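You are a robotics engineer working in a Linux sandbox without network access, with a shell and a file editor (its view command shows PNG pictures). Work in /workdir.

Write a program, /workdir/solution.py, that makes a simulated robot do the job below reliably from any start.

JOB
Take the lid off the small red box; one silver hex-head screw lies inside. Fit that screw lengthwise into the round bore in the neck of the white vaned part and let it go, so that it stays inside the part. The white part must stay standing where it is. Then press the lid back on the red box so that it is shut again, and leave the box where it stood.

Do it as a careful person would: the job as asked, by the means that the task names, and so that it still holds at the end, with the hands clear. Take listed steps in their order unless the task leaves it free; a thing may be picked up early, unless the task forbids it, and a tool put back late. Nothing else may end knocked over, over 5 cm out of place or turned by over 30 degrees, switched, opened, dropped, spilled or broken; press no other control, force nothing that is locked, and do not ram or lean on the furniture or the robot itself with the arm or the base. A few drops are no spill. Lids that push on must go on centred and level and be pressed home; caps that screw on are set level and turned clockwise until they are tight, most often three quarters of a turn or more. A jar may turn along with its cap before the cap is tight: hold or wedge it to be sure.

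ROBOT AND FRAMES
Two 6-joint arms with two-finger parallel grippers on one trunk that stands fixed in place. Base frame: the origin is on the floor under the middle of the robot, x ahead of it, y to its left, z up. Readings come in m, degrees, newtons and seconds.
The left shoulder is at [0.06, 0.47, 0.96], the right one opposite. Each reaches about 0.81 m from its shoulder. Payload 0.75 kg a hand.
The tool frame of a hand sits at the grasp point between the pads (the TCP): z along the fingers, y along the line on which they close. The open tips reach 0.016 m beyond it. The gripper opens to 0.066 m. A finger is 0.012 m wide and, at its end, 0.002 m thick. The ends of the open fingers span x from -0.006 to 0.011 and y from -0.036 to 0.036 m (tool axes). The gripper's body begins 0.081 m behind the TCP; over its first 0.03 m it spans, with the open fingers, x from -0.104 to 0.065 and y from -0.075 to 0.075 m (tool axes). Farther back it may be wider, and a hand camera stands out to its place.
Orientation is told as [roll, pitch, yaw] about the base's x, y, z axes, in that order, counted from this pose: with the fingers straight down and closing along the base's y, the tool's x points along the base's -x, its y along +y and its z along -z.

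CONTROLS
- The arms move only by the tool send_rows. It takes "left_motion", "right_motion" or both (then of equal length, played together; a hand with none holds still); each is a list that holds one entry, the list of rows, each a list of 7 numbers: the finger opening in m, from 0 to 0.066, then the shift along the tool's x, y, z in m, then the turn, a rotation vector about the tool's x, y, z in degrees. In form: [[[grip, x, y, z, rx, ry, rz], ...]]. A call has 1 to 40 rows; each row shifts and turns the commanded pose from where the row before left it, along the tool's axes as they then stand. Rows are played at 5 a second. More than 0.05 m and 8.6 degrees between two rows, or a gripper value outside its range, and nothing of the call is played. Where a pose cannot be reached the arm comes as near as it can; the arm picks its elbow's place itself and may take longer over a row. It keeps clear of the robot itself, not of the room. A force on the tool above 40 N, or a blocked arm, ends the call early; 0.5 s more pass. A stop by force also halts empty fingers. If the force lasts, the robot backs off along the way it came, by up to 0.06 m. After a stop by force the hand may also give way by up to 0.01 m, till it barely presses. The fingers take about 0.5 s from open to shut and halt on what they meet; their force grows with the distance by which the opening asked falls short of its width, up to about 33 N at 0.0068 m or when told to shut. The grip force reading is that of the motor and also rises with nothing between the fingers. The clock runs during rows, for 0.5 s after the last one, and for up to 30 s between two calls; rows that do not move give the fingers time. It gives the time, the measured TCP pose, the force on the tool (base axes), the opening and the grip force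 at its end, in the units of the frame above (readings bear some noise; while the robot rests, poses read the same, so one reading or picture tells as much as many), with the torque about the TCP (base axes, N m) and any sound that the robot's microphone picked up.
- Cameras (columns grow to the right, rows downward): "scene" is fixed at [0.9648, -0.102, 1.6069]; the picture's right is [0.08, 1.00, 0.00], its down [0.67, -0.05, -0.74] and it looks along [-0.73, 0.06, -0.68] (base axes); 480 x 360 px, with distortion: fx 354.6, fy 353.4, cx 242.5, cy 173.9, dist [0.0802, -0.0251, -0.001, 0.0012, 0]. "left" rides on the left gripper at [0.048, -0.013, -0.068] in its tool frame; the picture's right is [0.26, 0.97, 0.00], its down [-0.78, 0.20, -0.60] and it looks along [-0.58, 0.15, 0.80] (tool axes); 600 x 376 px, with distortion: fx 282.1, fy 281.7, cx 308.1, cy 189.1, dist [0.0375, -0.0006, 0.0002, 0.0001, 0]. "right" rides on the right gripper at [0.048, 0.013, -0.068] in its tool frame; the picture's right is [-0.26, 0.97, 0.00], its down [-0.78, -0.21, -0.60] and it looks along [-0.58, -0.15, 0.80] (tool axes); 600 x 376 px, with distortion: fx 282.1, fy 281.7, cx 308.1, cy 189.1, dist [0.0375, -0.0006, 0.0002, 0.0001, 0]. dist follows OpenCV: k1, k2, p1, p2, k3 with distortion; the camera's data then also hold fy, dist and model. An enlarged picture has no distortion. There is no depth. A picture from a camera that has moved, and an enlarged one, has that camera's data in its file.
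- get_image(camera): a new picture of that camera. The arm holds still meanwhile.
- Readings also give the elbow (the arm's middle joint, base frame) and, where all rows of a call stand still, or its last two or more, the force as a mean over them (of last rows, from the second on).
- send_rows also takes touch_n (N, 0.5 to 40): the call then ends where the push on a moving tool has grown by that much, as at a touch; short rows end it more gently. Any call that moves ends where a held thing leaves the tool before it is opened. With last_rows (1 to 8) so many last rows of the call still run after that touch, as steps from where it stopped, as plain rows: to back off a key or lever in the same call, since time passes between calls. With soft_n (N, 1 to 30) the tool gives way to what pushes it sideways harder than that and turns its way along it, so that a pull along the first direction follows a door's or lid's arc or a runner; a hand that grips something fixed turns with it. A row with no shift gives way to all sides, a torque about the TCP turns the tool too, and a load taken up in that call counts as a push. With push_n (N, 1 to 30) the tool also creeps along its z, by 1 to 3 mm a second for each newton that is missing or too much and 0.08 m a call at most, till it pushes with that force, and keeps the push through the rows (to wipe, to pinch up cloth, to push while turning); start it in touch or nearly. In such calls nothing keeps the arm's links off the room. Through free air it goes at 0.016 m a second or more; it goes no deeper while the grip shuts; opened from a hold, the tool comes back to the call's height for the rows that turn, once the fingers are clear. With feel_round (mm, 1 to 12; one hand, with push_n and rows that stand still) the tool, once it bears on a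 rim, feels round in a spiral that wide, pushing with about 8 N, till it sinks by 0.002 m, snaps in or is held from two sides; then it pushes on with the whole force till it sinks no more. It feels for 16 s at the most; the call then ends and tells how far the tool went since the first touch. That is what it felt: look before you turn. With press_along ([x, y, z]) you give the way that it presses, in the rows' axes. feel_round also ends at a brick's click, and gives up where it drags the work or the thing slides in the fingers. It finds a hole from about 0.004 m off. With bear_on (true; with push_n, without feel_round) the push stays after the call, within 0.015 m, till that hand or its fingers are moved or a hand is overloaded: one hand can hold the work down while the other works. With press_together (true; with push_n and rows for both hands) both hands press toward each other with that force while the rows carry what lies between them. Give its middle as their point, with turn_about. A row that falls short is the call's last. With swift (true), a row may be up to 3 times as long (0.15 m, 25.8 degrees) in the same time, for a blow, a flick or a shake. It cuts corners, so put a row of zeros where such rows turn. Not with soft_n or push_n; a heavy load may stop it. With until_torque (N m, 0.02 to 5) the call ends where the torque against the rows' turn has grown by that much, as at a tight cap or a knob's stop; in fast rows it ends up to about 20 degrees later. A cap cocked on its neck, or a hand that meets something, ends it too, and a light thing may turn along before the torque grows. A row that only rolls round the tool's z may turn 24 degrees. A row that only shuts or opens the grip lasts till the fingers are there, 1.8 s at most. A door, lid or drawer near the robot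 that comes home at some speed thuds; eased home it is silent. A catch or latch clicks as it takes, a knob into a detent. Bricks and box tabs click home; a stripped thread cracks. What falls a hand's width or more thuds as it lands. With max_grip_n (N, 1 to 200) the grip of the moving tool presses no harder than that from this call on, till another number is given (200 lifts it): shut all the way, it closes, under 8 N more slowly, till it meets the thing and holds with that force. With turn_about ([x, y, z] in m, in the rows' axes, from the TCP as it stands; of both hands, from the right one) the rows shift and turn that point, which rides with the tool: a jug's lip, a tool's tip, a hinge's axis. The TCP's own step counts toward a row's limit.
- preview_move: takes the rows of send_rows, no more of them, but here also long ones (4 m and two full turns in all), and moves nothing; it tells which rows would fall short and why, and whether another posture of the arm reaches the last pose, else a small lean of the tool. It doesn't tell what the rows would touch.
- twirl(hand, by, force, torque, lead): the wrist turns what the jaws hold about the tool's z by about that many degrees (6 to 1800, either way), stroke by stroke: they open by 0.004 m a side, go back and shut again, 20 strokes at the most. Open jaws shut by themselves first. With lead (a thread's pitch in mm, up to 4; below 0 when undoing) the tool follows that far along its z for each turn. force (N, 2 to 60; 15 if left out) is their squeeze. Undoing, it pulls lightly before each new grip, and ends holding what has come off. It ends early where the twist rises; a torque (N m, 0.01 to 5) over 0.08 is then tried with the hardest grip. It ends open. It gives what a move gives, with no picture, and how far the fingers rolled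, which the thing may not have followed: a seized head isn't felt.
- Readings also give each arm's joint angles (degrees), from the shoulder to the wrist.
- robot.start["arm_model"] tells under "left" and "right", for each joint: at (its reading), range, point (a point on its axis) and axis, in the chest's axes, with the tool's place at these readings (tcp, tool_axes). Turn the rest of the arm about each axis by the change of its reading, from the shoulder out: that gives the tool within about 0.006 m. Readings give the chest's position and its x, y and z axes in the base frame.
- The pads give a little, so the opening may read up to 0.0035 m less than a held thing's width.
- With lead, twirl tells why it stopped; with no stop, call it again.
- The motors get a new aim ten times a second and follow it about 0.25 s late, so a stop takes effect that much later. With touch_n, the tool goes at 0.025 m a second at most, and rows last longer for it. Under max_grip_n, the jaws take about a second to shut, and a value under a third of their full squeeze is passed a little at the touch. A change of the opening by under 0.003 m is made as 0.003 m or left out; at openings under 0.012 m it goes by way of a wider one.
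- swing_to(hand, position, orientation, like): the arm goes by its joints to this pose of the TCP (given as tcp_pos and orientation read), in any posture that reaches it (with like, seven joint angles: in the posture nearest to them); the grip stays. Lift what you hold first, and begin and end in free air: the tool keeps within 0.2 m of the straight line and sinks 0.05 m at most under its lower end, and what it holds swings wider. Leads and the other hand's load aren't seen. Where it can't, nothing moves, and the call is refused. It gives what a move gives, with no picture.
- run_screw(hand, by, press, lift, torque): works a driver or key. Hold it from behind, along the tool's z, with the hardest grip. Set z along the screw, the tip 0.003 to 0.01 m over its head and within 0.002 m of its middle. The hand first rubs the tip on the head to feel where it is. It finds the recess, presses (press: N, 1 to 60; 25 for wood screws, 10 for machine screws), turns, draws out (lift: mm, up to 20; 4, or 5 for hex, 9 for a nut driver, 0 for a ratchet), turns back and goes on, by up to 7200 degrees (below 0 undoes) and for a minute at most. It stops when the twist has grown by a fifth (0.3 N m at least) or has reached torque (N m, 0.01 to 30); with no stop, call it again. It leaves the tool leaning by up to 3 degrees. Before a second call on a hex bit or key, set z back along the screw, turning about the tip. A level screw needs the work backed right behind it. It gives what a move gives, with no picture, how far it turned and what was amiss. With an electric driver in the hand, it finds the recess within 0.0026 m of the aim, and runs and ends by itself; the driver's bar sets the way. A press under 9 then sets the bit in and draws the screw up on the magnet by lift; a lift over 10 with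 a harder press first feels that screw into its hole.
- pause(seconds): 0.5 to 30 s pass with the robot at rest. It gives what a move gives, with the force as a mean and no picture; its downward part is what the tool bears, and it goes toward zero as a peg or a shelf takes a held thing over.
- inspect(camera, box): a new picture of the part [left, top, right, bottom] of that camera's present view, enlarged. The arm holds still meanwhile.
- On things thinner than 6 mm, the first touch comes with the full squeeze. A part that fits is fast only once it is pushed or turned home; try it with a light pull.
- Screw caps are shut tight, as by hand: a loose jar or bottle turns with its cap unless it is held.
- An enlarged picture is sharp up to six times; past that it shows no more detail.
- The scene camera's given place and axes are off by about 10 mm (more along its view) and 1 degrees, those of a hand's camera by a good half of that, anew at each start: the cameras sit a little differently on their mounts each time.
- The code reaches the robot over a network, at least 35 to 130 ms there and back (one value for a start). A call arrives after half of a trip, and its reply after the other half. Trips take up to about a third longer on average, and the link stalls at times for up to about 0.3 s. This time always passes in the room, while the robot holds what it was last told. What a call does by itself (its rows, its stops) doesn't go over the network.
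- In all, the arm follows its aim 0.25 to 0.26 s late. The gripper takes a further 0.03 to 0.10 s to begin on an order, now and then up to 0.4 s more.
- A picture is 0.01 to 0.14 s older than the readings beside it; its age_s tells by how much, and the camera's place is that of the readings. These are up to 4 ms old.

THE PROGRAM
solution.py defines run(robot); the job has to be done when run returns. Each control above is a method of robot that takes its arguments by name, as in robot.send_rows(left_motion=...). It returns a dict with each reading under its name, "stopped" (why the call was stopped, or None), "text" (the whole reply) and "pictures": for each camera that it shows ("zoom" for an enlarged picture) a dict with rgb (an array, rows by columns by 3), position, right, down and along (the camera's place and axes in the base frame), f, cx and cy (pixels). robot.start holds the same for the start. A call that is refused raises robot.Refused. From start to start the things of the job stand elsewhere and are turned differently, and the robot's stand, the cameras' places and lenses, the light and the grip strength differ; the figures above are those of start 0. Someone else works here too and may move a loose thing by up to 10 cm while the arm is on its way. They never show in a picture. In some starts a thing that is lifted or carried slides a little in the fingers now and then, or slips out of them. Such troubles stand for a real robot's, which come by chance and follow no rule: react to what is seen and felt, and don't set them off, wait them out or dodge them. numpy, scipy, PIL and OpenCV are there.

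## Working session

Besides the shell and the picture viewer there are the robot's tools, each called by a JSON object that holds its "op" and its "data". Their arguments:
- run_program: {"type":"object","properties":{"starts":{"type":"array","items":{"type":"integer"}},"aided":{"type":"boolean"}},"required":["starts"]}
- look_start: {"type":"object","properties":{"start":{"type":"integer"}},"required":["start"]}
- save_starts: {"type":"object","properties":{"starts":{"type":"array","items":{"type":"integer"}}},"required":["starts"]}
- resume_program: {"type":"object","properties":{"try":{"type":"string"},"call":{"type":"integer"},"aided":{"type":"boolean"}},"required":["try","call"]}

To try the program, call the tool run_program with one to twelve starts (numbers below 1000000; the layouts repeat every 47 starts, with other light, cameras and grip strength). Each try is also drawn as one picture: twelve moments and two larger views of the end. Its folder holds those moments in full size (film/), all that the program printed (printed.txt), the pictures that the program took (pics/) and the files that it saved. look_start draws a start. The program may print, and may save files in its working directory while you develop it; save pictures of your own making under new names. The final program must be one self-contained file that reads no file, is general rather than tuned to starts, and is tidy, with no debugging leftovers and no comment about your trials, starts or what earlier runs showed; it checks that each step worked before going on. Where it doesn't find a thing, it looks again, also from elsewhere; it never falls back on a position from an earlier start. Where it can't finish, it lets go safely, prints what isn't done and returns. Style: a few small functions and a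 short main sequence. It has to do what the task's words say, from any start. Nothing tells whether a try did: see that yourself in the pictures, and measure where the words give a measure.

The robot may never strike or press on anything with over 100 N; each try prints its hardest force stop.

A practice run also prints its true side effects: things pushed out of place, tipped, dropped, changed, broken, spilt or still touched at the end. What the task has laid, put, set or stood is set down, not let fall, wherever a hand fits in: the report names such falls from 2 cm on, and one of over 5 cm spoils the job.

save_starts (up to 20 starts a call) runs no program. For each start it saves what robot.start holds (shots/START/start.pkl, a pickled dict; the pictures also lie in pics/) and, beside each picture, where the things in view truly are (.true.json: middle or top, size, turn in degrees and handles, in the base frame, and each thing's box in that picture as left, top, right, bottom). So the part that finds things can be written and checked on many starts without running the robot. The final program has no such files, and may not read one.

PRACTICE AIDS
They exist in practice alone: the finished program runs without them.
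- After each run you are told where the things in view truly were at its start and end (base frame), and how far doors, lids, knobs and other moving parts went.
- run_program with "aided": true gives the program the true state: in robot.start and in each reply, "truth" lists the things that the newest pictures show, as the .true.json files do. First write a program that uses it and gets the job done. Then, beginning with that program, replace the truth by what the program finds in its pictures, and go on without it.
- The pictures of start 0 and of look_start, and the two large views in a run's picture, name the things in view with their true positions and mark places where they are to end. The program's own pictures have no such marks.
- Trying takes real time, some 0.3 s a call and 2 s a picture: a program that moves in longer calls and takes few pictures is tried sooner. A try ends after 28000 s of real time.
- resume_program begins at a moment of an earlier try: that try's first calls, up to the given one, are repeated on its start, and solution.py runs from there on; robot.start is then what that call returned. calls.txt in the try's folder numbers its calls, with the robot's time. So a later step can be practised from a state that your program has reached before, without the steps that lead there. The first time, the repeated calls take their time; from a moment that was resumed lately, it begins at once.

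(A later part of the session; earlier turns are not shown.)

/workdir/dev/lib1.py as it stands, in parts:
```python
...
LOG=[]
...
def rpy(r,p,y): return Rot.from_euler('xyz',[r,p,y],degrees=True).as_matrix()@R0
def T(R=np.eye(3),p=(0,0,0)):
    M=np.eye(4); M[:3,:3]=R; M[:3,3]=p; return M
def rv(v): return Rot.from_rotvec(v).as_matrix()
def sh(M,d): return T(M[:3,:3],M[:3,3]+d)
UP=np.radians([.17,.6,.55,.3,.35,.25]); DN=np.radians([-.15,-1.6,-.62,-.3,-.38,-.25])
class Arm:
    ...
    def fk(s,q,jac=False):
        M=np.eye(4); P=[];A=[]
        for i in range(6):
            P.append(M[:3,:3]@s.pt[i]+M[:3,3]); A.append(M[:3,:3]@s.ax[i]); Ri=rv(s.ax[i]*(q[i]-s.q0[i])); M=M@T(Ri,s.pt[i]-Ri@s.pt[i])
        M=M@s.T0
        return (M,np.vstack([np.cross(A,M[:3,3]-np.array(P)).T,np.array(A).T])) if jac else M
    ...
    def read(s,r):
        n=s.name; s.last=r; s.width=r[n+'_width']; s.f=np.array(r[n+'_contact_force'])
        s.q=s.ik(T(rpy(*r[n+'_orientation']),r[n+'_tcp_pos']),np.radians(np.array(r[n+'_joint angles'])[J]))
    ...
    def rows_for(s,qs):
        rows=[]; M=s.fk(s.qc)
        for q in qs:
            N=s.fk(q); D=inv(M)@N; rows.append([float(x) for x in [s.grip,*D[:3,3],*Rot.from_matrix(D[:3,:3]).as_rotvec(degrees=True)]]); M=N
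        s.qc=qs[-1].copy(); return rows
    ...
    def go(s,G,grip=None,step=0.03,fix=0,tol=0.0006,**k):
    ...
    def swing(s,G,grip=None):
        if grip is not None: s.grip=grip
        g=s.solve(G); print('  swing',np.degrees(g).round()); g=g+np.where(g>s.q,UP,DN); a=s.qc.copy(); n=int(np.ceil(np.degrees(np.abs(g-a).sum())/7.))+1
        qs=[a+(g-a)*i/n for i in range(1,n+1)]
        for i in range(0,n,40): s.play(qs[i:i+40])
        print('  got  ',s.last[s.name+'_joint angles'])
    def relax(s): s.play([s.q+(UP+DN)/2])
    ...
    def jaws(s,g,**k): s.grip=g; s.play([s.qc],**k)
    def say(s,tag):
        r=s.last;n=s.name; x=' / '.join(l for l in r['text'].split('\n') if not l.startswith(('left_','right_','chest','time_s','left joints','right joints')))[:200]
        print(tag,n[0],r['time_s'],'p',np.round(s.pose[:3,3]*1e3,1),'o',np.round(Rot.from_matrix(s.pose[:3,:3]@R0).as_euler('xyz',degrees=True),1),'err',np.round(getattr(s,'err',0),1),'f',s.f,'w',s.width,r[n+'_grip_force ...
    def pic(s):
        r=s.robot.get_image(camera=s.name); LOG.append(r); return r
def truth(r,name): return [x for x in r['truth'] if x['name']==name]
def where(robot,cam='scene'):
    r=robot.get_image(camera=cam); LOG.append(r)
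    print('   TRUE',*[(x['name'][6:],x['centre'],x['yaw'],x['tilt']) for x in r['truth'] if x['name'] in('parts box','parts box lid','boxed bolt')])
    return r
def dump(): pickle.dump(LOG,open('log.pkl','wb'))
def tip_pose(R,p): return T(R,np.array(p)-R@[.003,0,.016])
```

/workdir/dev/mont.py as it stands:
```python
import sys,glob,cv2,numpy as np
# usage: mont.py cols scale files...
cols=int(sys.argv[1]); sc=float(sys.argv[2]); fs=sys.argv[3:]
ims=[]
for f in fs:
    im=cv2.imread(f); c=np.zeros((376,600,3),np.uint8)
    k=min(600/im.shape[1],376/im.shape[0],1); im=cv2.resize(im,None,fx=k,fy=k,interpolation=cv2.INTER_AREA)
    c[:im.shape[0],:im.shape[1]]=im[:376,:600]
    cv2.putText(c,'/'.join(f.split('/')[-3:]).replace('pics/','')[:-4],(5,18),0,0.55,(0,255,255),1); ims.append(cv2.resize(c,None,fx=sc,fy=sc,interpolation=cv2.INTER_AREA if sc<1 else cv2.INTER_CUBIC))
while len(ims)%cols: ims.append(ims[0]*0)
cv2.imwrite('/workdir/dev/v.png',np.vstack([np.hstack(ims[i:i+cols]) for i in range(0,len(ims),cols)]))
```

{"op": "run_program", "data": {"starts": [1], "aided": true}}

```text
start 1: the program ran to its end; ended at 81 s after 80 calls; force stops 1, the hardest at 51 N; side effects: none; picture: runs/014_start1/film.png
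truly, at the start (base frame, m): parts box middle [0.38, -0.11, 0.802], turned -90.0 degrees; calibration master middle [0.433, 0.131, 0.86], turned 160.0 degrees; parts box lid middle [0.38, -0.11, 0.835], turned -90.0 degrees; wing nut middle [0.32, 0.24, 0.79], turned -90.0 degrees; swirler casting middle [0.56, -0.135, 0.86], turned 170.0 degrees; swirler casting middle [0.57, 0.005, 0.86], turned -170.0 degrees
truly, at the end (base frame, m): parts box middle [0.38, -0.11, 0.802], turned -90.0 degrees; calibration master middle [0.433, 0.131, 0.86], turned 160.0 degrees; parts box lid middle [0.38, -0.11, 0.835], turned -90.0 degrees; swirler casting middle [0.56, -0.135, 0.86], turned 170.0 degrees; swirler casting middle [0.57, 0.005, 0.86], turned -170.0 degrees; swirler casting middle [0.735, -0.308, 0.864], turned 180.0 degrees; blue component rack middle [0.735, -0.185, 0.83], turned -90.0 degrees; wing nut middle [0.32, 0.24, 0.79], turned -90.0 degrees
9.6 
press r 10.5 p [ 381.  -277.   793.3] o [ 0.3  0.  30. ] err 0 f [-2.2 -3.1 29.5] w 0.0 20.2 
STOP stopped in row 2 (right hand): the force on the tool passed its limit at 51 N (the readings are from after the stop); the commanded pose is now the measured one
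press r 11.7 p [ 381.7 -278.1  793.6] o [ 0.4 -0.1 30.1] err 0 f [ 1.1 -0.8  1.4] w 0.0 0.2 stops so far: 1, the hardest at 51 N / stopped in row 2 (right hand): the force on the tool passed its limit at 51 N (the readings are from after the stop); the commanded pose is now the measured one
press r 12.6 p [ 382.2 -277.4  793.6] o [ 0.2 -0.4 30.1] err 0 f [-3.2 -3.3 12.7] w 0.0 0.0 stops so far: 1, the hardest at 51 N
side r 13.6 p [ 382.1 -277.1  793.7] o [-0.4 -0.4 30. ] err 0 f [ -2.7 -13.1  14.8] w 0.0 0.0 stops so far: 1, the hardest at 51 N
side r 14.6 p [ 381.3 -275.3  793.8] o [-1.  -0.5 29.9] err 0 f [  3.  -17.8  16. ] w 0.0 0.0 stops so far: 1, the hardest at 51 N
side r 15.5 p [ 377.4 -267.7  793.8] o [-1.2 -0.7 29.8] err 0 f [ -0.6 -22.4  18.8] w 0.0 0.0 stops so far: 1, the hardest at 51 N
side r 16.5 p [ 372.2 -258.5  794.1] o [-1.2 -0.9 29.9] err 0 f [ -0.3 -21.5  17.1] w 0.0 0.1 stops so far: 1, the hardest at 51 N
side r 17.5 p [ 367.2 -249.5  794.1] o [-1.1 -1.  30. ] err 0 f [ -2.6 -22.8  17.9] w 0.0 0.0 stops so far: 1, the hardest at 51 N
side r 18.4 p [ 367.1 -248.6  794.2] o [-0.8 -0.9 30.4] err 0 f [ -4.1 -11.1  14.9] w 0.0 0.2 stops so far: 1, the hardest at 51 N
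side r 19.4 p [ 367.4 -248.9  794. ] o [ 0.  -0.9 30.3] err 0 f [-3.6 -2.5 12.9] w 0.0 0.1 stops so far: 1, the hardest at 51 N
side r 20.3 p [ 367.6 -249.2  793.8] o [ 0.6 -0.9 30.4] err 0 f [-6.2  8.8 12.9] w 0.0 0.0 stops so far: 1, the hardest at 51 N
side r 21.3 p [ 371.6 -254.8  793.4] o [ 1.  -0.9 30.4] err 0 f [-5.9 12.  12.6] w 0.0 0.1 stops so far: 1, the hardest at 51 N
side r 22.3 p [ 376.5 -262.5  793.6] o [ 1.  -0.9 30.3] err 0 f [-2.3 13.7 10.7] w 0.0 0.1 stops so far: 1, the hardest at 51 N
up r 24.1 p [ 377.5 -279.2  837.9] o [-0.   1.2 30. ] err 0 f [ -0.3  -0.1 -10.3] w 0.0 0.1 stops so far: 1, the hardest at 51 N
pause r 73.7 p [ 382.1 -277.7  848.7] o [-0.1 -0.2 29.7] err 0 f [-3.2 -3.   1.9] w 0.0 0.1 stops so far: 1, the hardest at 51 N
pause r 77.3 p [ 382.1 -277.4  848.9] o [-0.1 -0.3 29.8] err 0 f [-2.8 -1.8  1.6] w 0.0 0.1 stops so far: 1, the hardest at 51 N
pause r 80.8 p [ 382.2 -277.3  848.9] o [-0.1 -0.3 29.8] err 0 f [-2.  -1.   2.1] w 0.0 0.1 stops so far: 1, the hardest at 51 N
```

```bash
cd /workdir; d=$(ls -d runs/*|tail -1); python3 - <<EOF
import pickle,numpy as np
np.set_printoptions(precision=2,suppress=True,linewidth=200)
L=pickle.load(open('$d/log.pkl','rb'))
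for i,r in enumerate(L[1:17]):
    W=np.r_[r['right_contact_force'],r['right_wrist_torque']]
    print(i,'lag',np.degrees(r['qc']-r['q']),'JvF',-r['J'][:3].T@W[:3],'JW',-r['J'].T@W)
for j in range(6):
    S=L[16+10*j:27+10*j]; print(j,'cmd',np.degrees([r['qc'][j]-S[0]['q'][j] for r in S]),'\n  got',np.degrees([r['q'][j]-S[0]['q'][j] for r in S]))
EOF
```

```text
0 lag [-0.03  0.41  0.51 -0.66 -0.46  0.32] JvF [ 0.41  2.06  1.62  0.12  0.3  -0.  ] JW [ 0.46  1.68  1.24  0.03 -0.09 -0.06]
1 lag [-0.03  0.89  0.46 -0.65 -0.69  0.31] JvF [ 0.07  5.82  3.63 -0.05  0.27 -0.  ] JW [ 0.15  5.22  3.03 -0.14 -0.33 -0.1 ]
2 lag [-0.01  1.75  0.52 -0.61 -1.51  0.28] JvF [ 0.57 10.47  4.62  0.1  -0.65  0.  ] JW [ 0.58  9.52  3.67  0.08 -1.6  -0.04]
3 lag [ 0.25  2.7   0.55 -0.72 -2.41  0.7 ] JvF [ 0.47  0.61  0.52  0.16  0.12 -0.  ] JW [ 0.4   0.26  0.17  0.26 -0.23  0.06]
4 lag [-0.17  0.88  0.07  0.35 -0.65 -0.45] JvF [ 0.44  4.04  0.78  0.14 -0.85  0.  ] JW [ 0.48  3.42  0.15  0.04 -1.47 -0.06]
5 lag [ 1.01  0.91  0.04  1.24 -0.7  -0.03] JvF [ 3.69  4.09 -0.69  1.32 -1.71  0.  ] JW [ 3.67  3.88 -0.9   1.36 -1.92  0.02]
6 lag [ 1.92  0.99 -0.08  2.13 -0.63  0.12] JvF [ 6.29  4.92  0.54  2.25 -1.25  0.  ] JW [ 6.12  4.41  0.03  2.49 -1.76  0.17]
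7 lag [ 2.1   1.04 -0.16  2.29 -0.53  0.08] JvF [ 6.97  5.02 -1.34  2.49 -2.42  0.  ] JW [ 6.72  4.5  -1.86  2.88 -2.95  0.25]
8 lag [ 1.99  1.2  -0.38  2.34 -0.32 -0.05] JvF [ 6.63  4.44 -1.58  2.36 -2.37  0.  ] JW [ 6.45  4.01 -2.    2.64 -2.8   0.18]
9 lag [ 1.99  1.27 -0.52  2.22 -0.18  0.14] JvF [ 6.41  4.26 -2.69  2.27 -2.98  0.  ] JW [ 6.29  3.96 -2.98  2.44 -3.27  0.12]
10 lag [ 0.52  1.04 -0.07  1.77 -0.42 -0.61] JvF [ 2.49  4.04 -0.97  0.88 -1.88  0.  ] JW [ 2.33  3.35 -1.66  1.15 -2.57  0.16]
11 lag [-0.52  0.92  0.11  0.6  -0.35 -0.87] JvF [-0.03  4.17  0.87 -0.03 -0.82  0.  ] JW [-0.16  3.63  0.34  0.09 -1.35  0.12]
12 lag [-1.68  0.81  0.24 -0.29 -0.28 -1.28] JvF [-4.07  4.87  2.67 -1.5  -0.05  0.  ] JW [-4.08  4.32  2.13 -1.51 -0.59 -0.01]
13 lag [-1.94  0.69  0.36 -0.91 -0.25 -1.08] JvF [-5.    5.04  3.35 -1.85  0.26 -0.  ] JW [-4.95  4.87  3.18 -1.95  0.09 -0.06]
14 lag [-2.09  0.75  0.3  -0.93 -0.17 -1.31] JvF [-4.81  4.91  4.47 -1.8   0.98 -0.  ] JW [-4.8   4.78  4.33 -1.88  0.84 -0.02]
15 lag [-0.4  -1.18 -0.54  0.17  0.43 -0.39] JvF [-0.03 -3.84 -2.47  0.04 -0.03  0.  ] JW [ 0.02 -3.48 -2.11 -0.05  0.34 -0.04]
0 cmd [-0.4 -0.2  0.   0.2  0.4  0.6  0.4  0.2  0.  -0.2 -0.4] 
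  got [0.   0.   0.16 0.42 0.46 0.68 0.68 0.68 0.46 0.28 0.1 ]
1 cmd [-0.89 -1.39 -1.89 -2.39 -2.89 -3.39 -2.89 -2.39 -1.89 -1.39 -0.89] 
  got [ 0.   -0.16 -0.45 -0.93 -1.58 -2.25 -2.23 -2.25 -2.29 -1.94 -1.59]
2 cmd [-0.11 -0.61 -1.11 -1.61 -2.11 -2.61 -2.11 -1.61 -1.11 -0.61 -0.11] 
  got [ 0.   -0.14 -0.75 -1.14 -1.56 -2.24 -2.19 -1.85 -1.34 -0.87 -0.22]
3 cmd [0.29 0.49 0.69 0.89 1.09 1.29 1.09 0.89 0.69 0.49 0.29] 
  got [0.   0.38 0.38 0.38 0.63 0.63 0.64 0.64 0.64 0.64 0.4 ]
4 cmd [0.28 0.48 0.68 0.88 1.08 1.28 1.08 0.88 0.68 0.48 0.28] 
  got [0.   0.23 0.21 0.32 1.   0.99 0.99 0.96 1.   0.34 0.34]
5 cmd [-0.33 -0.13  0.07  0.27  0.47  0.67  0.47  0.27  0.07 -0.13 -0.33] 
  got [ 0.    0.57  0.57  0.58  0.49  0.49  0.48  0.78  0.77  0.68 -0.03]
```

```bash
cd /workdir; cat >> dev/lib1.py <<'EOF'
KP=np.degrees([2.9,4.3,4.5,1.05,.95,1.0])
def bias(arm,F,M=(0,0,0),at=None):
    P,Jm=arm.fk(arm.q+arm.off,True); F=np.array(F,float); M=np.array(M,float)
    if at is not None: M=M+np.cross(np.array(at)-P[:3,3],F)
    tau=Jm.T@np.r_[F,M]; k=np.clip(tau/KP/np.radians(.3),-1,1)
    return tau/KP+(UP+DN)/2+k*(UP-DN)/2
def both(a,qa,b,qb,**k):
    r=a.robot.send_rows(**{a.name+'_motion':[a.rows_for(qa)],b.name+'_motion':[b.rows_for(qb)]},**k); a.read(r); b.read(r); LOG.append(r)
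    if r['stopped']: print('STOP',r['stopped']); a.qc=a.q.copy(); b.qc=b.q.copy()
def ramp(q0,q1,n): return [q0+(q1-q0)*i/n for i in range(1,n+1)]
EOF
cat > dev/e11.py <<'EOF'
def run(robot):
    a=Arm(robot,'right',[.68,.68,-.32,-2.25,0,0]); b=Arm(robot,'left',[1.16,-.15,.66,-2.29,-1.24,-.37])
    c=np.array([.38,-.11,.78]); Ra=rpy(0,0,0)
    Rb=rpy(0,-62,-60)@rv([0,0,np.radians(35)]); C=c+[0,.055,.036]; H=tip_pose(Rb,C)
    b.swing(sh(H,[-.01,.03,.06]),grip=0); b.go(sh(H,[0,.02,0]))
    G=tip_pose(Ra,c+[-.002,0,.048])
    a.go(sh(G,[0,0,.04]),grip=.066,fix=1)
    a.go(G,step=.01,fix=2); a.relax(); a.jaws(0); a.say('shut'); robot.inspect(camera='right',box=[180,60,440,223])
    b.go(H,step=.005); b.say('at'); where(robot,'left')
    qa,qb=a.q.copy(),b.q.copy()
    for N,V in ((6,0),(10,0),(14,0),(14,3),(14,6),(14,9),(14,12),(17,14),(20,17)):
        both(a,ramp(a.qc,qa+bias(a,[0,N,V],at=C),2),b,ramp(b.qc,qb+bias(b,[0,-N,-V],at=C),2)); print(N,V); a.say('  '); b.say('  '); where(robot,'left')
        if 'pop' in a.last['text']: break
    else: return
    both(a,ramp(a.qc,qa,2),b,ramp(b.qc,qb,2)); where(robot,'left')
    a.go(sh(a.pose,[0,0,.03]),step=.01); b.go(sh(b.pose,[-.02,.04,.03])); where(robot,'left')
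    b.swing(T(rpy(0,0,-60),[.3,.08,1.03]),grip=.066)
    a.go(sh(a.pose,[0,-.05,.03])); a.pic();  a.go(sh(a.pose,[-.02,-.08,.03])); a.pic()
    b.go(T(rpy(0,-15,-65),c+[-.02,.04,.2])); r=b.pic(); print(truth(r,'boxed bolt'))
    b.go(T(rpy(0,-5,-65),c+[-.02,.04,.13])); r=b.pic(); print(truth(r,'boxed bolt'))
    robot.inspect(camera='left',box=[150,0,450,188]); where(robot); robot.inspect(camera='scene',box=[100,230,220,320])
    dump()
EOF
cat dev/lib1.py dev/e11.py > solution.py
```

```text
(no output)
```

{"op": "run_program", "data": {"starts": [1], "aided": true}}

```text
start 1: the program ran to its end; ended at 38 s after 32 calls; force stops 0; side effects: red box/cap is still touched; picture: runs/015_start1/film.png
truly, at the start (base frame, m): parts box middle [0.38, -0.11, 0.802], turned -90.0 degrees; calibration master middle [0.433, 0.131, 0.86], turned 160.0 degrees; parts box lid middle [0.38, -0.11, 0.835], turned -90.0 degrees; wing nut middle [0.32, 0.24, 0.79], turned -90.0 degrees; swirler casting middle [0.56, -0.135, 0.86], turned 170.0 degrees; swirler casting middle [0.57, 0.005, 0.86], turned -170.0 degrees
truly, at the end (base frame, m): parts box middle [0.382, -0.113, 0.802], turned -90.0 degrees; boxed bolt middle [0.383, -0.101, 0.793], turned -90.0 degrees; calibration master middle [0.433, 0.131, 0.86], turned 160.0 degrees; parts box lid middle [0.359, -0.24, 0.927], turned -90.0 degrees; swirler casting middle [0.56, -0.135, 0.86], turned 170.0 degrees; swirler casting middle [0.57, 0.005, 0.86], turned -170.0 degrees; wing nut middle [0.32, 0.24, 0.79], turned -90.0 degrees; swirler casting middle [0.735, -0.308, 0.864], turned 180.0 degrees; blue component rack middle [0.735, -0.185, 0.83], turned -90.0 degrees
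  swing [ 56.  27. 109.  -5. -18. -29.]
  got   [55.9, 27.4, 0.0, 109.2, -5.6, -18.1, -29.2]
shut r 19.4 p [ 380.4 -109.7  843.9] o [ 0.   0.2 -0. ] err [ 0.4 -0.1 -0.5 -0.2  0.1  0.1] f [3.8 3.1 0. ] w 0.049 26.3 
at l 20.8 p [376.6 -40.1 823.2] o [  46.5  -46.  -114.8] err [ 4.6  4.5 -2.5  0.5  0.3  0.9] f [-8.7 20.5  5. ] w 0.0 20.3 
   TRUE ('box', [0.382, -0.111, 0.803], -90.0, 0) ('box lid', [0.382, -0.111, 0.836], -90.0, 0)
6 0
   r 21.8 p [ 384.4 -110.3  844.3] o [ 0.4 -0.2 -0.5] err 0 f [ -2.  -14.1  -3.6] w 0.049 26.5 heard: pop
   l 21.8 p [378.5 -41.2 824.9] o [  46.9  -46.2 -115. ] err 0 f [-5.4 16.6 -4. ] w 0.0 20.5 heard: pop
   TRUE ('box', [0.382, -0.113, 0.802], -90.0, 0) ('box lid', [0.384, -0.109, 0.836], -90.0, 1)
   TRUE ('box', [0.382, -0.113, 0.802], -90.0, 0) ('box lid', [0.382, -0.109, 0.836], -90.0, 0)
   TRUE ('box', [0.382, -0.113, 0.802], -90.0, 0) ('box lid', [0.381, -0.107, 0.867], -90.0, 0)
  swing [57. 20. 68.  2. 93. -1.]
  got   [57.4, 19.7, 0.0, 68.1, 2.3, 92.7, -1.1]
[{'name': 'boxed bolt', 'centre': [0.383, -0.101, 0.793], 'size': [0.058, 0.02, 0.017], 'yaw': -90.0, 'tilt': 0, 'foot_top_z': [0.784, 0.801]}]
[{'name': 'boxed bolt', 'centre': [0.383, -0.101, 0.793], 'size': [0.058, 0.02, 0.017], 'yaw': -90.0, 'tilt': 0, 'foot_top_z': [0.784, 0.801]}]
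   TRUE ('box', [0.382, -0.113, 0.802], -90.0, 0) ('bolt', [0.383, -0.101, 0.793], -90.0, 0) ('box lid', [0.359, -0.24, 0.927], -90.0, 0)
```

```bash
cd /workdir; d=$(ls -d runs/*|tail -1); head -12 $d/printed.txt | cut -c1-150; python3 dev/mont.py 3 0.9 $(ls $d/pics/*zoom.png | head -1) $(ls $d/pics/*.png | tail -n 8 | sed -n '3,6p;8p')
```

```text
  swing [ 56.  27. 109.  -5. -18. -29.]
  got   [55.9, 27.4, 0.0, 109.2, -5.6, -18.1, -29.2]
shut r 19.4 p [ 380.4 -109.7  843.9] o [ 0.   0.2 -0. ] err [ 0.4 -0.1 -0.5 -0.2  0.1  0.1] f [3.8 3.1 0. ] w 0.049 26.3 
at l 20.8 p [376.6 -40.1 823.2] o [  46.5  -46.  -114.8] err [ 4.6  4.5 -2.5  0.5  0.3  0.9] f [-8.7 20.5  5. ] w 0.0 20.3 
   TRUE ('box', [0.382, -0.111, 0.803], -90.0, 0) ('box lid', [0.382, -0.111, 0.836], -90.0, 0)
6 0
   r 21.8 p [ 384.4 -110.3  844.3] o [ 0.4 -0.2 -0.5] err 0 f [ -2.  -14.1  -3.6] w 0.049 26.5 heard: pop
   l 21.8 p [378.5 -41.2 824.9] o [  46.9  -46.2 -115. ] err 0 f [-5.4 16.6 -4. ] w 0.0 20.5 heard: pop
   TRUE ('box', [0.382, -0.113, 0.802], -90.0, 0) ('box lid', [0.384, -0.109, 0.836], -90.0, 1)
   TRUE ('box', [0.382, -0.113, 0.802], -90.0, 0) ('box lid', [0.382, -0.109, 0.836], -90.0, 0)
   TRUE ('box', [0.382, -0.113, 0.802], -90.0, 0) ('box lid', [0.381, -0.107, 0.867], -90.0, 0)
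  swing [57. 20. 68.  2. 93. -1.]
```

View /workdir/dev/v.png

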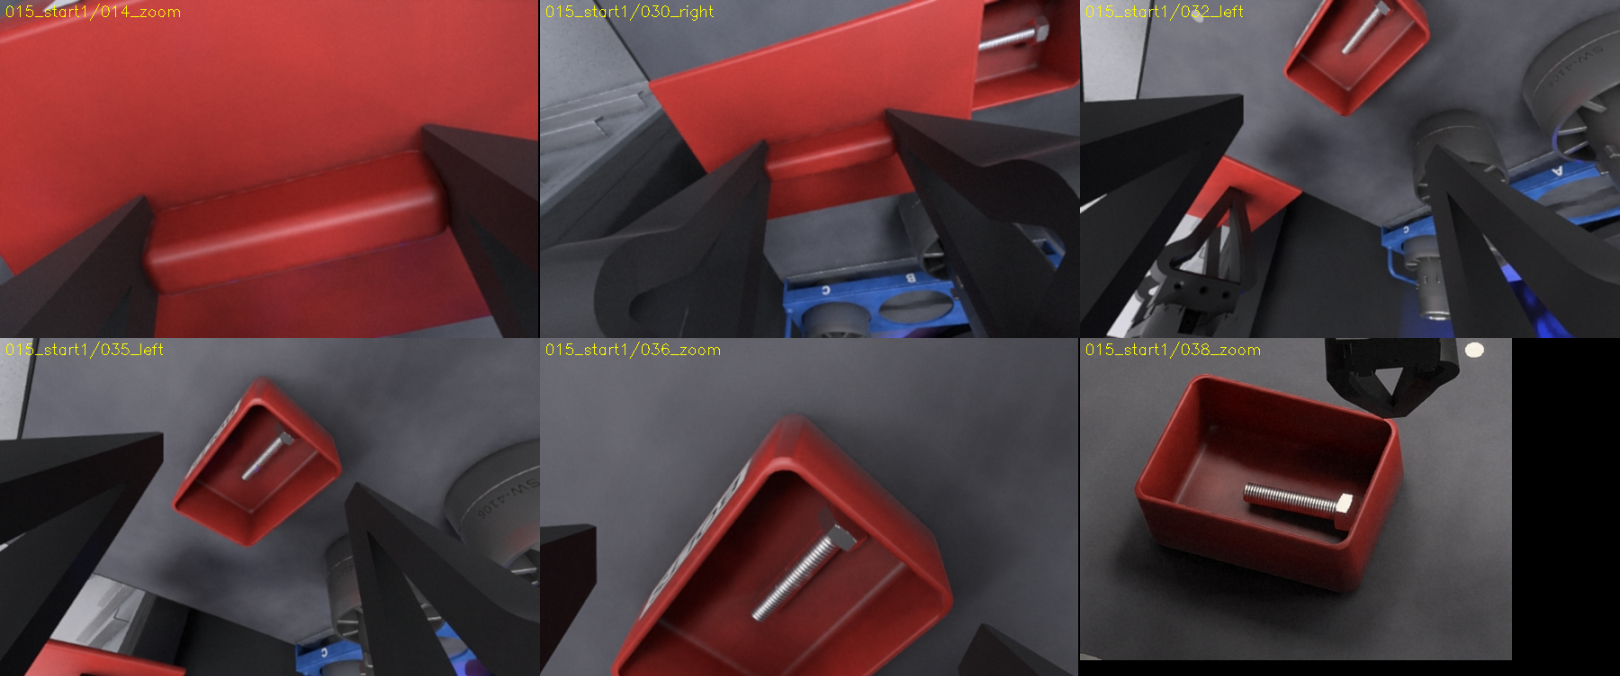

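```bash
cd /workdir; ls; ls dev; cat dev/lib1.py; cat dev/e11.py
```

```text
dev
pics
runs
shots
solution.py
start0
V.pkl
a1.py
a2.py
a3.py
a4.py
a5.py
a6.py
e1.py
e10.py
e11.py
e2.py
e3.py
e4.py
e5.py
e6.py
e7.py
e8.py
e9.py
hands.png
kin.py
lib0.py
lib1.py
mont.py
scenes0.png
scenes1.png
scenes2.png
v.png
vis.py
import numpy as np, pickle, cv2
from scipy.spatial.transform import Rotation as Rot
np.set_printoptions(precision=4,suppress=True,linewidth=200)
LOG=[]
R0=np.diag([-1.,1,-1]); J=[0,1,3,4,5,6]; inv=np.linalg.inv
def rpy(r,p,y): return Rot.from_euler('xyz',[r,p,y],degrees=True).as_matrix()@R0
def T(R=np.eye(3),p=(0,0,0)):
    M=np.eye(4); M[:3,:3]=R; M[:3,3]=p; return M
def rv(v): return Rot.from_rotvec(v).as_matrix()
def sh(M,d): return T(M[:3,:3],M[:3,3]+d)
UP=np.radians([.17,.6,.55,.3,.35,.25]); DN=np.radians([-.15,-1.6,-.62,-.3,-.38,-.25])
class Arm:
    def __init__(s,robot,name,off):
        s.robot,s.name=robot,name; st=robot.start
        m=pickle.load(open('/workdir/shots/1/start.pkl','rb'))['arm_model'][name] if 'arm_model' not in st else st['arm_model'][name]; o=np.array(st['chest position'])
        s.q0=np.radians(np.array(m['at'])[J]); s.pt=np.array(m['point'])[J]+o; s.ax=np.array(m['axis'])[J]; s.ax/=np.linalg.norm(s.ax,axis=1)[:,None]
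        s.T0=T(Rot.from_matrix(np.array(m['tool_axes']).T).as_matrix(),np.array(m['tcp'])+o)
        s.off=np.radians(off); s.read(st); s.qc=s.q.copy(); s.grip=s.width
    def fk(s,q,jac=False):
        M=np.eye(4); P=[];A=[]
        for i in range(6):
            P.append(M[:3,:3]@s.pt[i]+M[:3,3]); A.append(M[:3,:3]@s.ax[i]); Ri=rv(s.ax[i]*(q[i]-s.q0[i])); M=M@T(Ri,s.pt[i]-Ri@s.pt[i])
        M=M@s.T0
        return (M,np.vstack([np.cross(A,M[:3,3]-np.array(P)).T,np.array(A).T])) if jac else M
    def ik(s,G,q):
        q=q.copy()
        for _ in range(60):
            M,Jm=s.fk(q,True); e=np.r_[G[:3,3]-M[:3,3],Rot.from_matrix(G[:3,:3]@M[:3,:3].T).as_rotvec()]
            if np.abs(e).max()<1e-6: break
            d=np.linalg.solve(Jm.T@Jm+1e-5*np.eye(6),Jm.T@e); q+=d*min(1,0.3/np.abs(d).max())
        return q
    def read(s,r):
        n=s.name; s.last=r; s.width=r[n+'_width']; s.f=np.array(r[n+'_contact_force'])
        s.q=s.ik(T(rpy(*r[n+'_orientation']),r[n+'_tcp_pos']),np.radians(np.array(r[n+'_joint angles'])[J]))
    @property
    def pose(s): return s.fk(s.q+s.off)
    def rows_for(s,qs):
        rows=[]; M=s.fk(s.qc)
        for q in qs:
            N=s.fk(q); D=inv(M)@N; rows.append([float(x) for x in [s.grip,*D[:3,3],*Rot.from_matrix(D[:3,:3]).as_rotvec(degrees=True)]]); M=N
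        s.qc=qs[-1].copy(); return rows
    def play(s,qs,**k):
        r=s.robot.send_rows(**{s.name+'_motion':[s.rows_for(qs)]},**k); s.read(r); r['arm']=s.name; r['qc']=s.qc.copy(); r['q']=s.q.copy(); r['J']=s.fk(s.q,True)[1]; LOG.append(r)
        if r['stopped']: print('STOP',r['stopped']); s.qc=s.q.copy()
    def line(s,G,step=0.03,turn=6,A=None):
        A=s.pose if A is None else A; w=Rot.from_matrix(A[:3,:3].T@G[:3,:3]).as_rotvec(); d=G[:3,3]-A[:3,3]
        n=int(max(1,np.ceil(np.linalg.norm(d)/step),np.ceil(np.degrees(np.linalg.norm(w))/turn)))
        q=s.q.copy(); lag=s.qc-s.q; qs=[]
        for i in range(1,n+1):
            qn=s.ik(T(A[:3,:3]@rv(w*i/n),A[:3,3]+d*i/n),q+s.off)-s.off; dq=qn-q
            k=np.clip(np.abs(dq)/np.radians(.04),0,1); lag=lag+k*(np.where(dq>0,UP,DN)-lag); q=qn; qs.append(q+lag)
        s.goal=q; return qs
    def go(s,G,grip=None,step=0.03,fix=0,tol=0.0006,**k):
        if grip is not None: s.grip=grip
        s.play(s.line(G,step),**k)
        for _ in range(fix):
            e=s.goal-s.q; _,Jm=s.fk(s.q,True); v=Jm@e
            if np.linalg.norm(v[:3])<tol and np.linalg.norm(v[3:])<0.006: break
            lag=s.qc-s.q; edge=np.where(e>0,np.maximum(lag,UP*.8),np.minimum(lag,DN*.8))
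            s.play([np.where(np.abs(e)>np.radians(.03),s.goal+edge,s.qc)])
        M=s.pose; s.err=np.r_[(M[:3,3]-G[:3,3])*1e3,Rot.from_matrix(M[:3,:3]@G[:3,:3].T).as_rotvec(degrees=True)]
    def solve(s,G):
        best=None
        for q4 in (-.5,.3,1.2):
            for q5 in (-2,0,2):
                az=np.arctan2(*(G[:2,3]-s.pt[1,:2])[::-1])*s.ax[0,2]
                q=s.ik(G,np.array([az,.4,1.4,0,q4,q5])); q[3:]=(q[3:]+np.pi)%(2*np.pi)-np.pi
                if np.abs(s.fk(q)-G).max()<1e-4 and q[2]>.05 and (best is None or abs(q[3])<abs(best[3])): best=q
        return best-s.off
    def swing(s,G,grip=None):
        if grip is not None: s.grip=grip
        g=s.solve(G); print('  swing',np.degrees(g).round()); g=g+np.where(g>s.q,UP,DN); a=s.qc.copy(); n=int(np.ceil(np.degrees(np.abs(g-a).sum())/7.))+1
        qs=[a+(g-a)*i/n for i in range(1,n+1)]
        for i in range(0,n,40): s.play(qs[i:i+40])
        print('  got  ',s.last[s.name+'_joint angles'])
    def relax(s): s.play([s.q+(UP+DN)/2])
    def nudge(s,d,n=1,**k):
        M=s.fk(s.qc); s.play([s.ik(sh(M,np.array(d)*i/n),s.qc) for i in range(1,n+1)],**k)
    def jaws(s,g,**k): s.grip=g; s.play([s.qc],**k)
    def say(s,tag):
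        r=s.last;n=s.name; x=' / '.join(l for l in r['text'].split('\n') if not l.startswith(('left_','right_','chest','time_s','left joints','right joints')))[:200]
        print(tag,n[0],r['time_s'],'p',np.round(s.pose[:3,3]*1e3,1),'o',np.round(Rot.from_matrix(s.pose[:3,:3]@R0).as_euler('xyz',degrees=True),1),'err',np.round(getattr(s,'err',0),1),'f',s.f,'w',s.width,r[n+'_grip_force'],x); s.err=0
    def pic(s):
        r=s.robot.get_image(camera=s.name); LOG.append(r); return r
def truth(r,name): return [x for x in r['truth'] if x['name']==name]
def where(robot,cam='scene'):
    r=robot.get_image(camera=cam); LOG.append(r)
    print('   TRUE',*[(x['name'][6:],x['centre'],x['yaw'],x['tilt']) for x in r['truth'] if x['name'] in('parts box','parts box lid','boxed bolt')])
    return r
def dump(): pickle.dump(LOG,open('log.pkl','wb'))
def tip_pose(R,p): return T(R,np.array(p)-R@[.003,0,.016])
KP=np.degrees([2.9,4.3,4.5,1.05,.95,1.0])
def bias(arm,F,M=(0,0,0),at=None):
    P,Jm=arm.fk(arm.q+arm.off,True); F=np.array(F,float); M=np.array(M,float)
    if at is not None: M=M+np.cross(np.array(at)-P[:3,3],F)
    tau=Jm.T@np.r_[F,M]; k=np.clip(tau/KP/np.radians(.3),-1,1)
    return tau/KP+(UP+DN)/2+k*(UP-DN)/2
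def both(a,qa,b,qb,**k):
    r=a.robot.send_rows(**{a.name+'_motion':[a.rows_for(qa)],b.name+'_motion':[b.rows_for(qb)]},**k); a.read(r); b.read(r); LOG.append(r)
    if r['stopped']: print('STOP',r['stopped']); a.qc=a.q.copy(); b.qc=b.q.copy()
def ramp(q0,q1,n): return [q0+(q1-q0)*i/n for i in range(1,n+1)]
def run(robot):
    a=Arm(robot,'right',[.68,.68,-.32,-2.25,0,0]); b=Arm(robot,'left',[1.16,-.15,.66,-2.29,-1.24,-.37])
    c=np.array([.38,-.11,.78]); Ra=rpy(0,0,0)
    Rb=rpy(0,-62,-60)@rv([0,0,np.radians(35)]); C=c+[0,.055,.036]; H=tip_pose(Rb,C)
    b.swing(sh(H,[-.01,.03,.06]),grip=0); b.go(sh(H,[0,.02,0]))
    G=tip_pose(Ra,c+[-.002,0,.048])
    a.go(sh(G,[0,0,.04]),grip=.066,fix=1)
    a.go(G,step=.01,fix=2); a.relax(); a.jaws(0); a.say('shut'); robot.inspect(camera='right',box=[180,60,440,223])
    b.go(H,step=.005); b.say('at'); where(robot,'left')
    qa,qb=a.q.copy(),b.q.copy()
    for N,V in ((6,0),(10,0),(14,0),(14,3),(14,6),(14,9),(14,12),(17,14),(20,17)):
        both(a,ramp(a.qc,qa+bias(a,[0,N,V],at=C),2),b,ramp(b.qc,qb+bias(b,[0,-N,-V],at=C),2)); print(N,V); a.say('  '); b.say('  '); where(robot,'left')
        if 'pop' in a.last['text']: break
    else: return
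    both(a,ramp(a.qc,qa,2),b,ramp(b.qc,qb,2)); where(robot,'left')
    a.go(sh(a.pose,[0,0,.03]),step=.01); b.go(sh(b.pose,[-.02,.04,.03])); where(robot,'left')
    b.swing(T(rpy(0,0,-60),[.3,.08,1.03]),grip=.066)
    a.go(sh(a.pose,[0,-.05,.03])); a.pic();  a.go(sh(a.pose,[-.02,-.08,.03])); a.pic()
    b.go(T(rpy(0,-15,-65),c+[-.02,.04,.2])); r=b.pic(); print(truth(r,'boxed bolt'))
    b.go(T(rpy(0,-5,-65),c+[-.02,.04,.13])); r=b.pic(); print(truth(r,'boxed bolt'))
    robot.inspect(camera='left',box=[150,0,450,188]); where(robot); robot.inspect(camera='scene',box=[100,230,220,320])
    dump()
```

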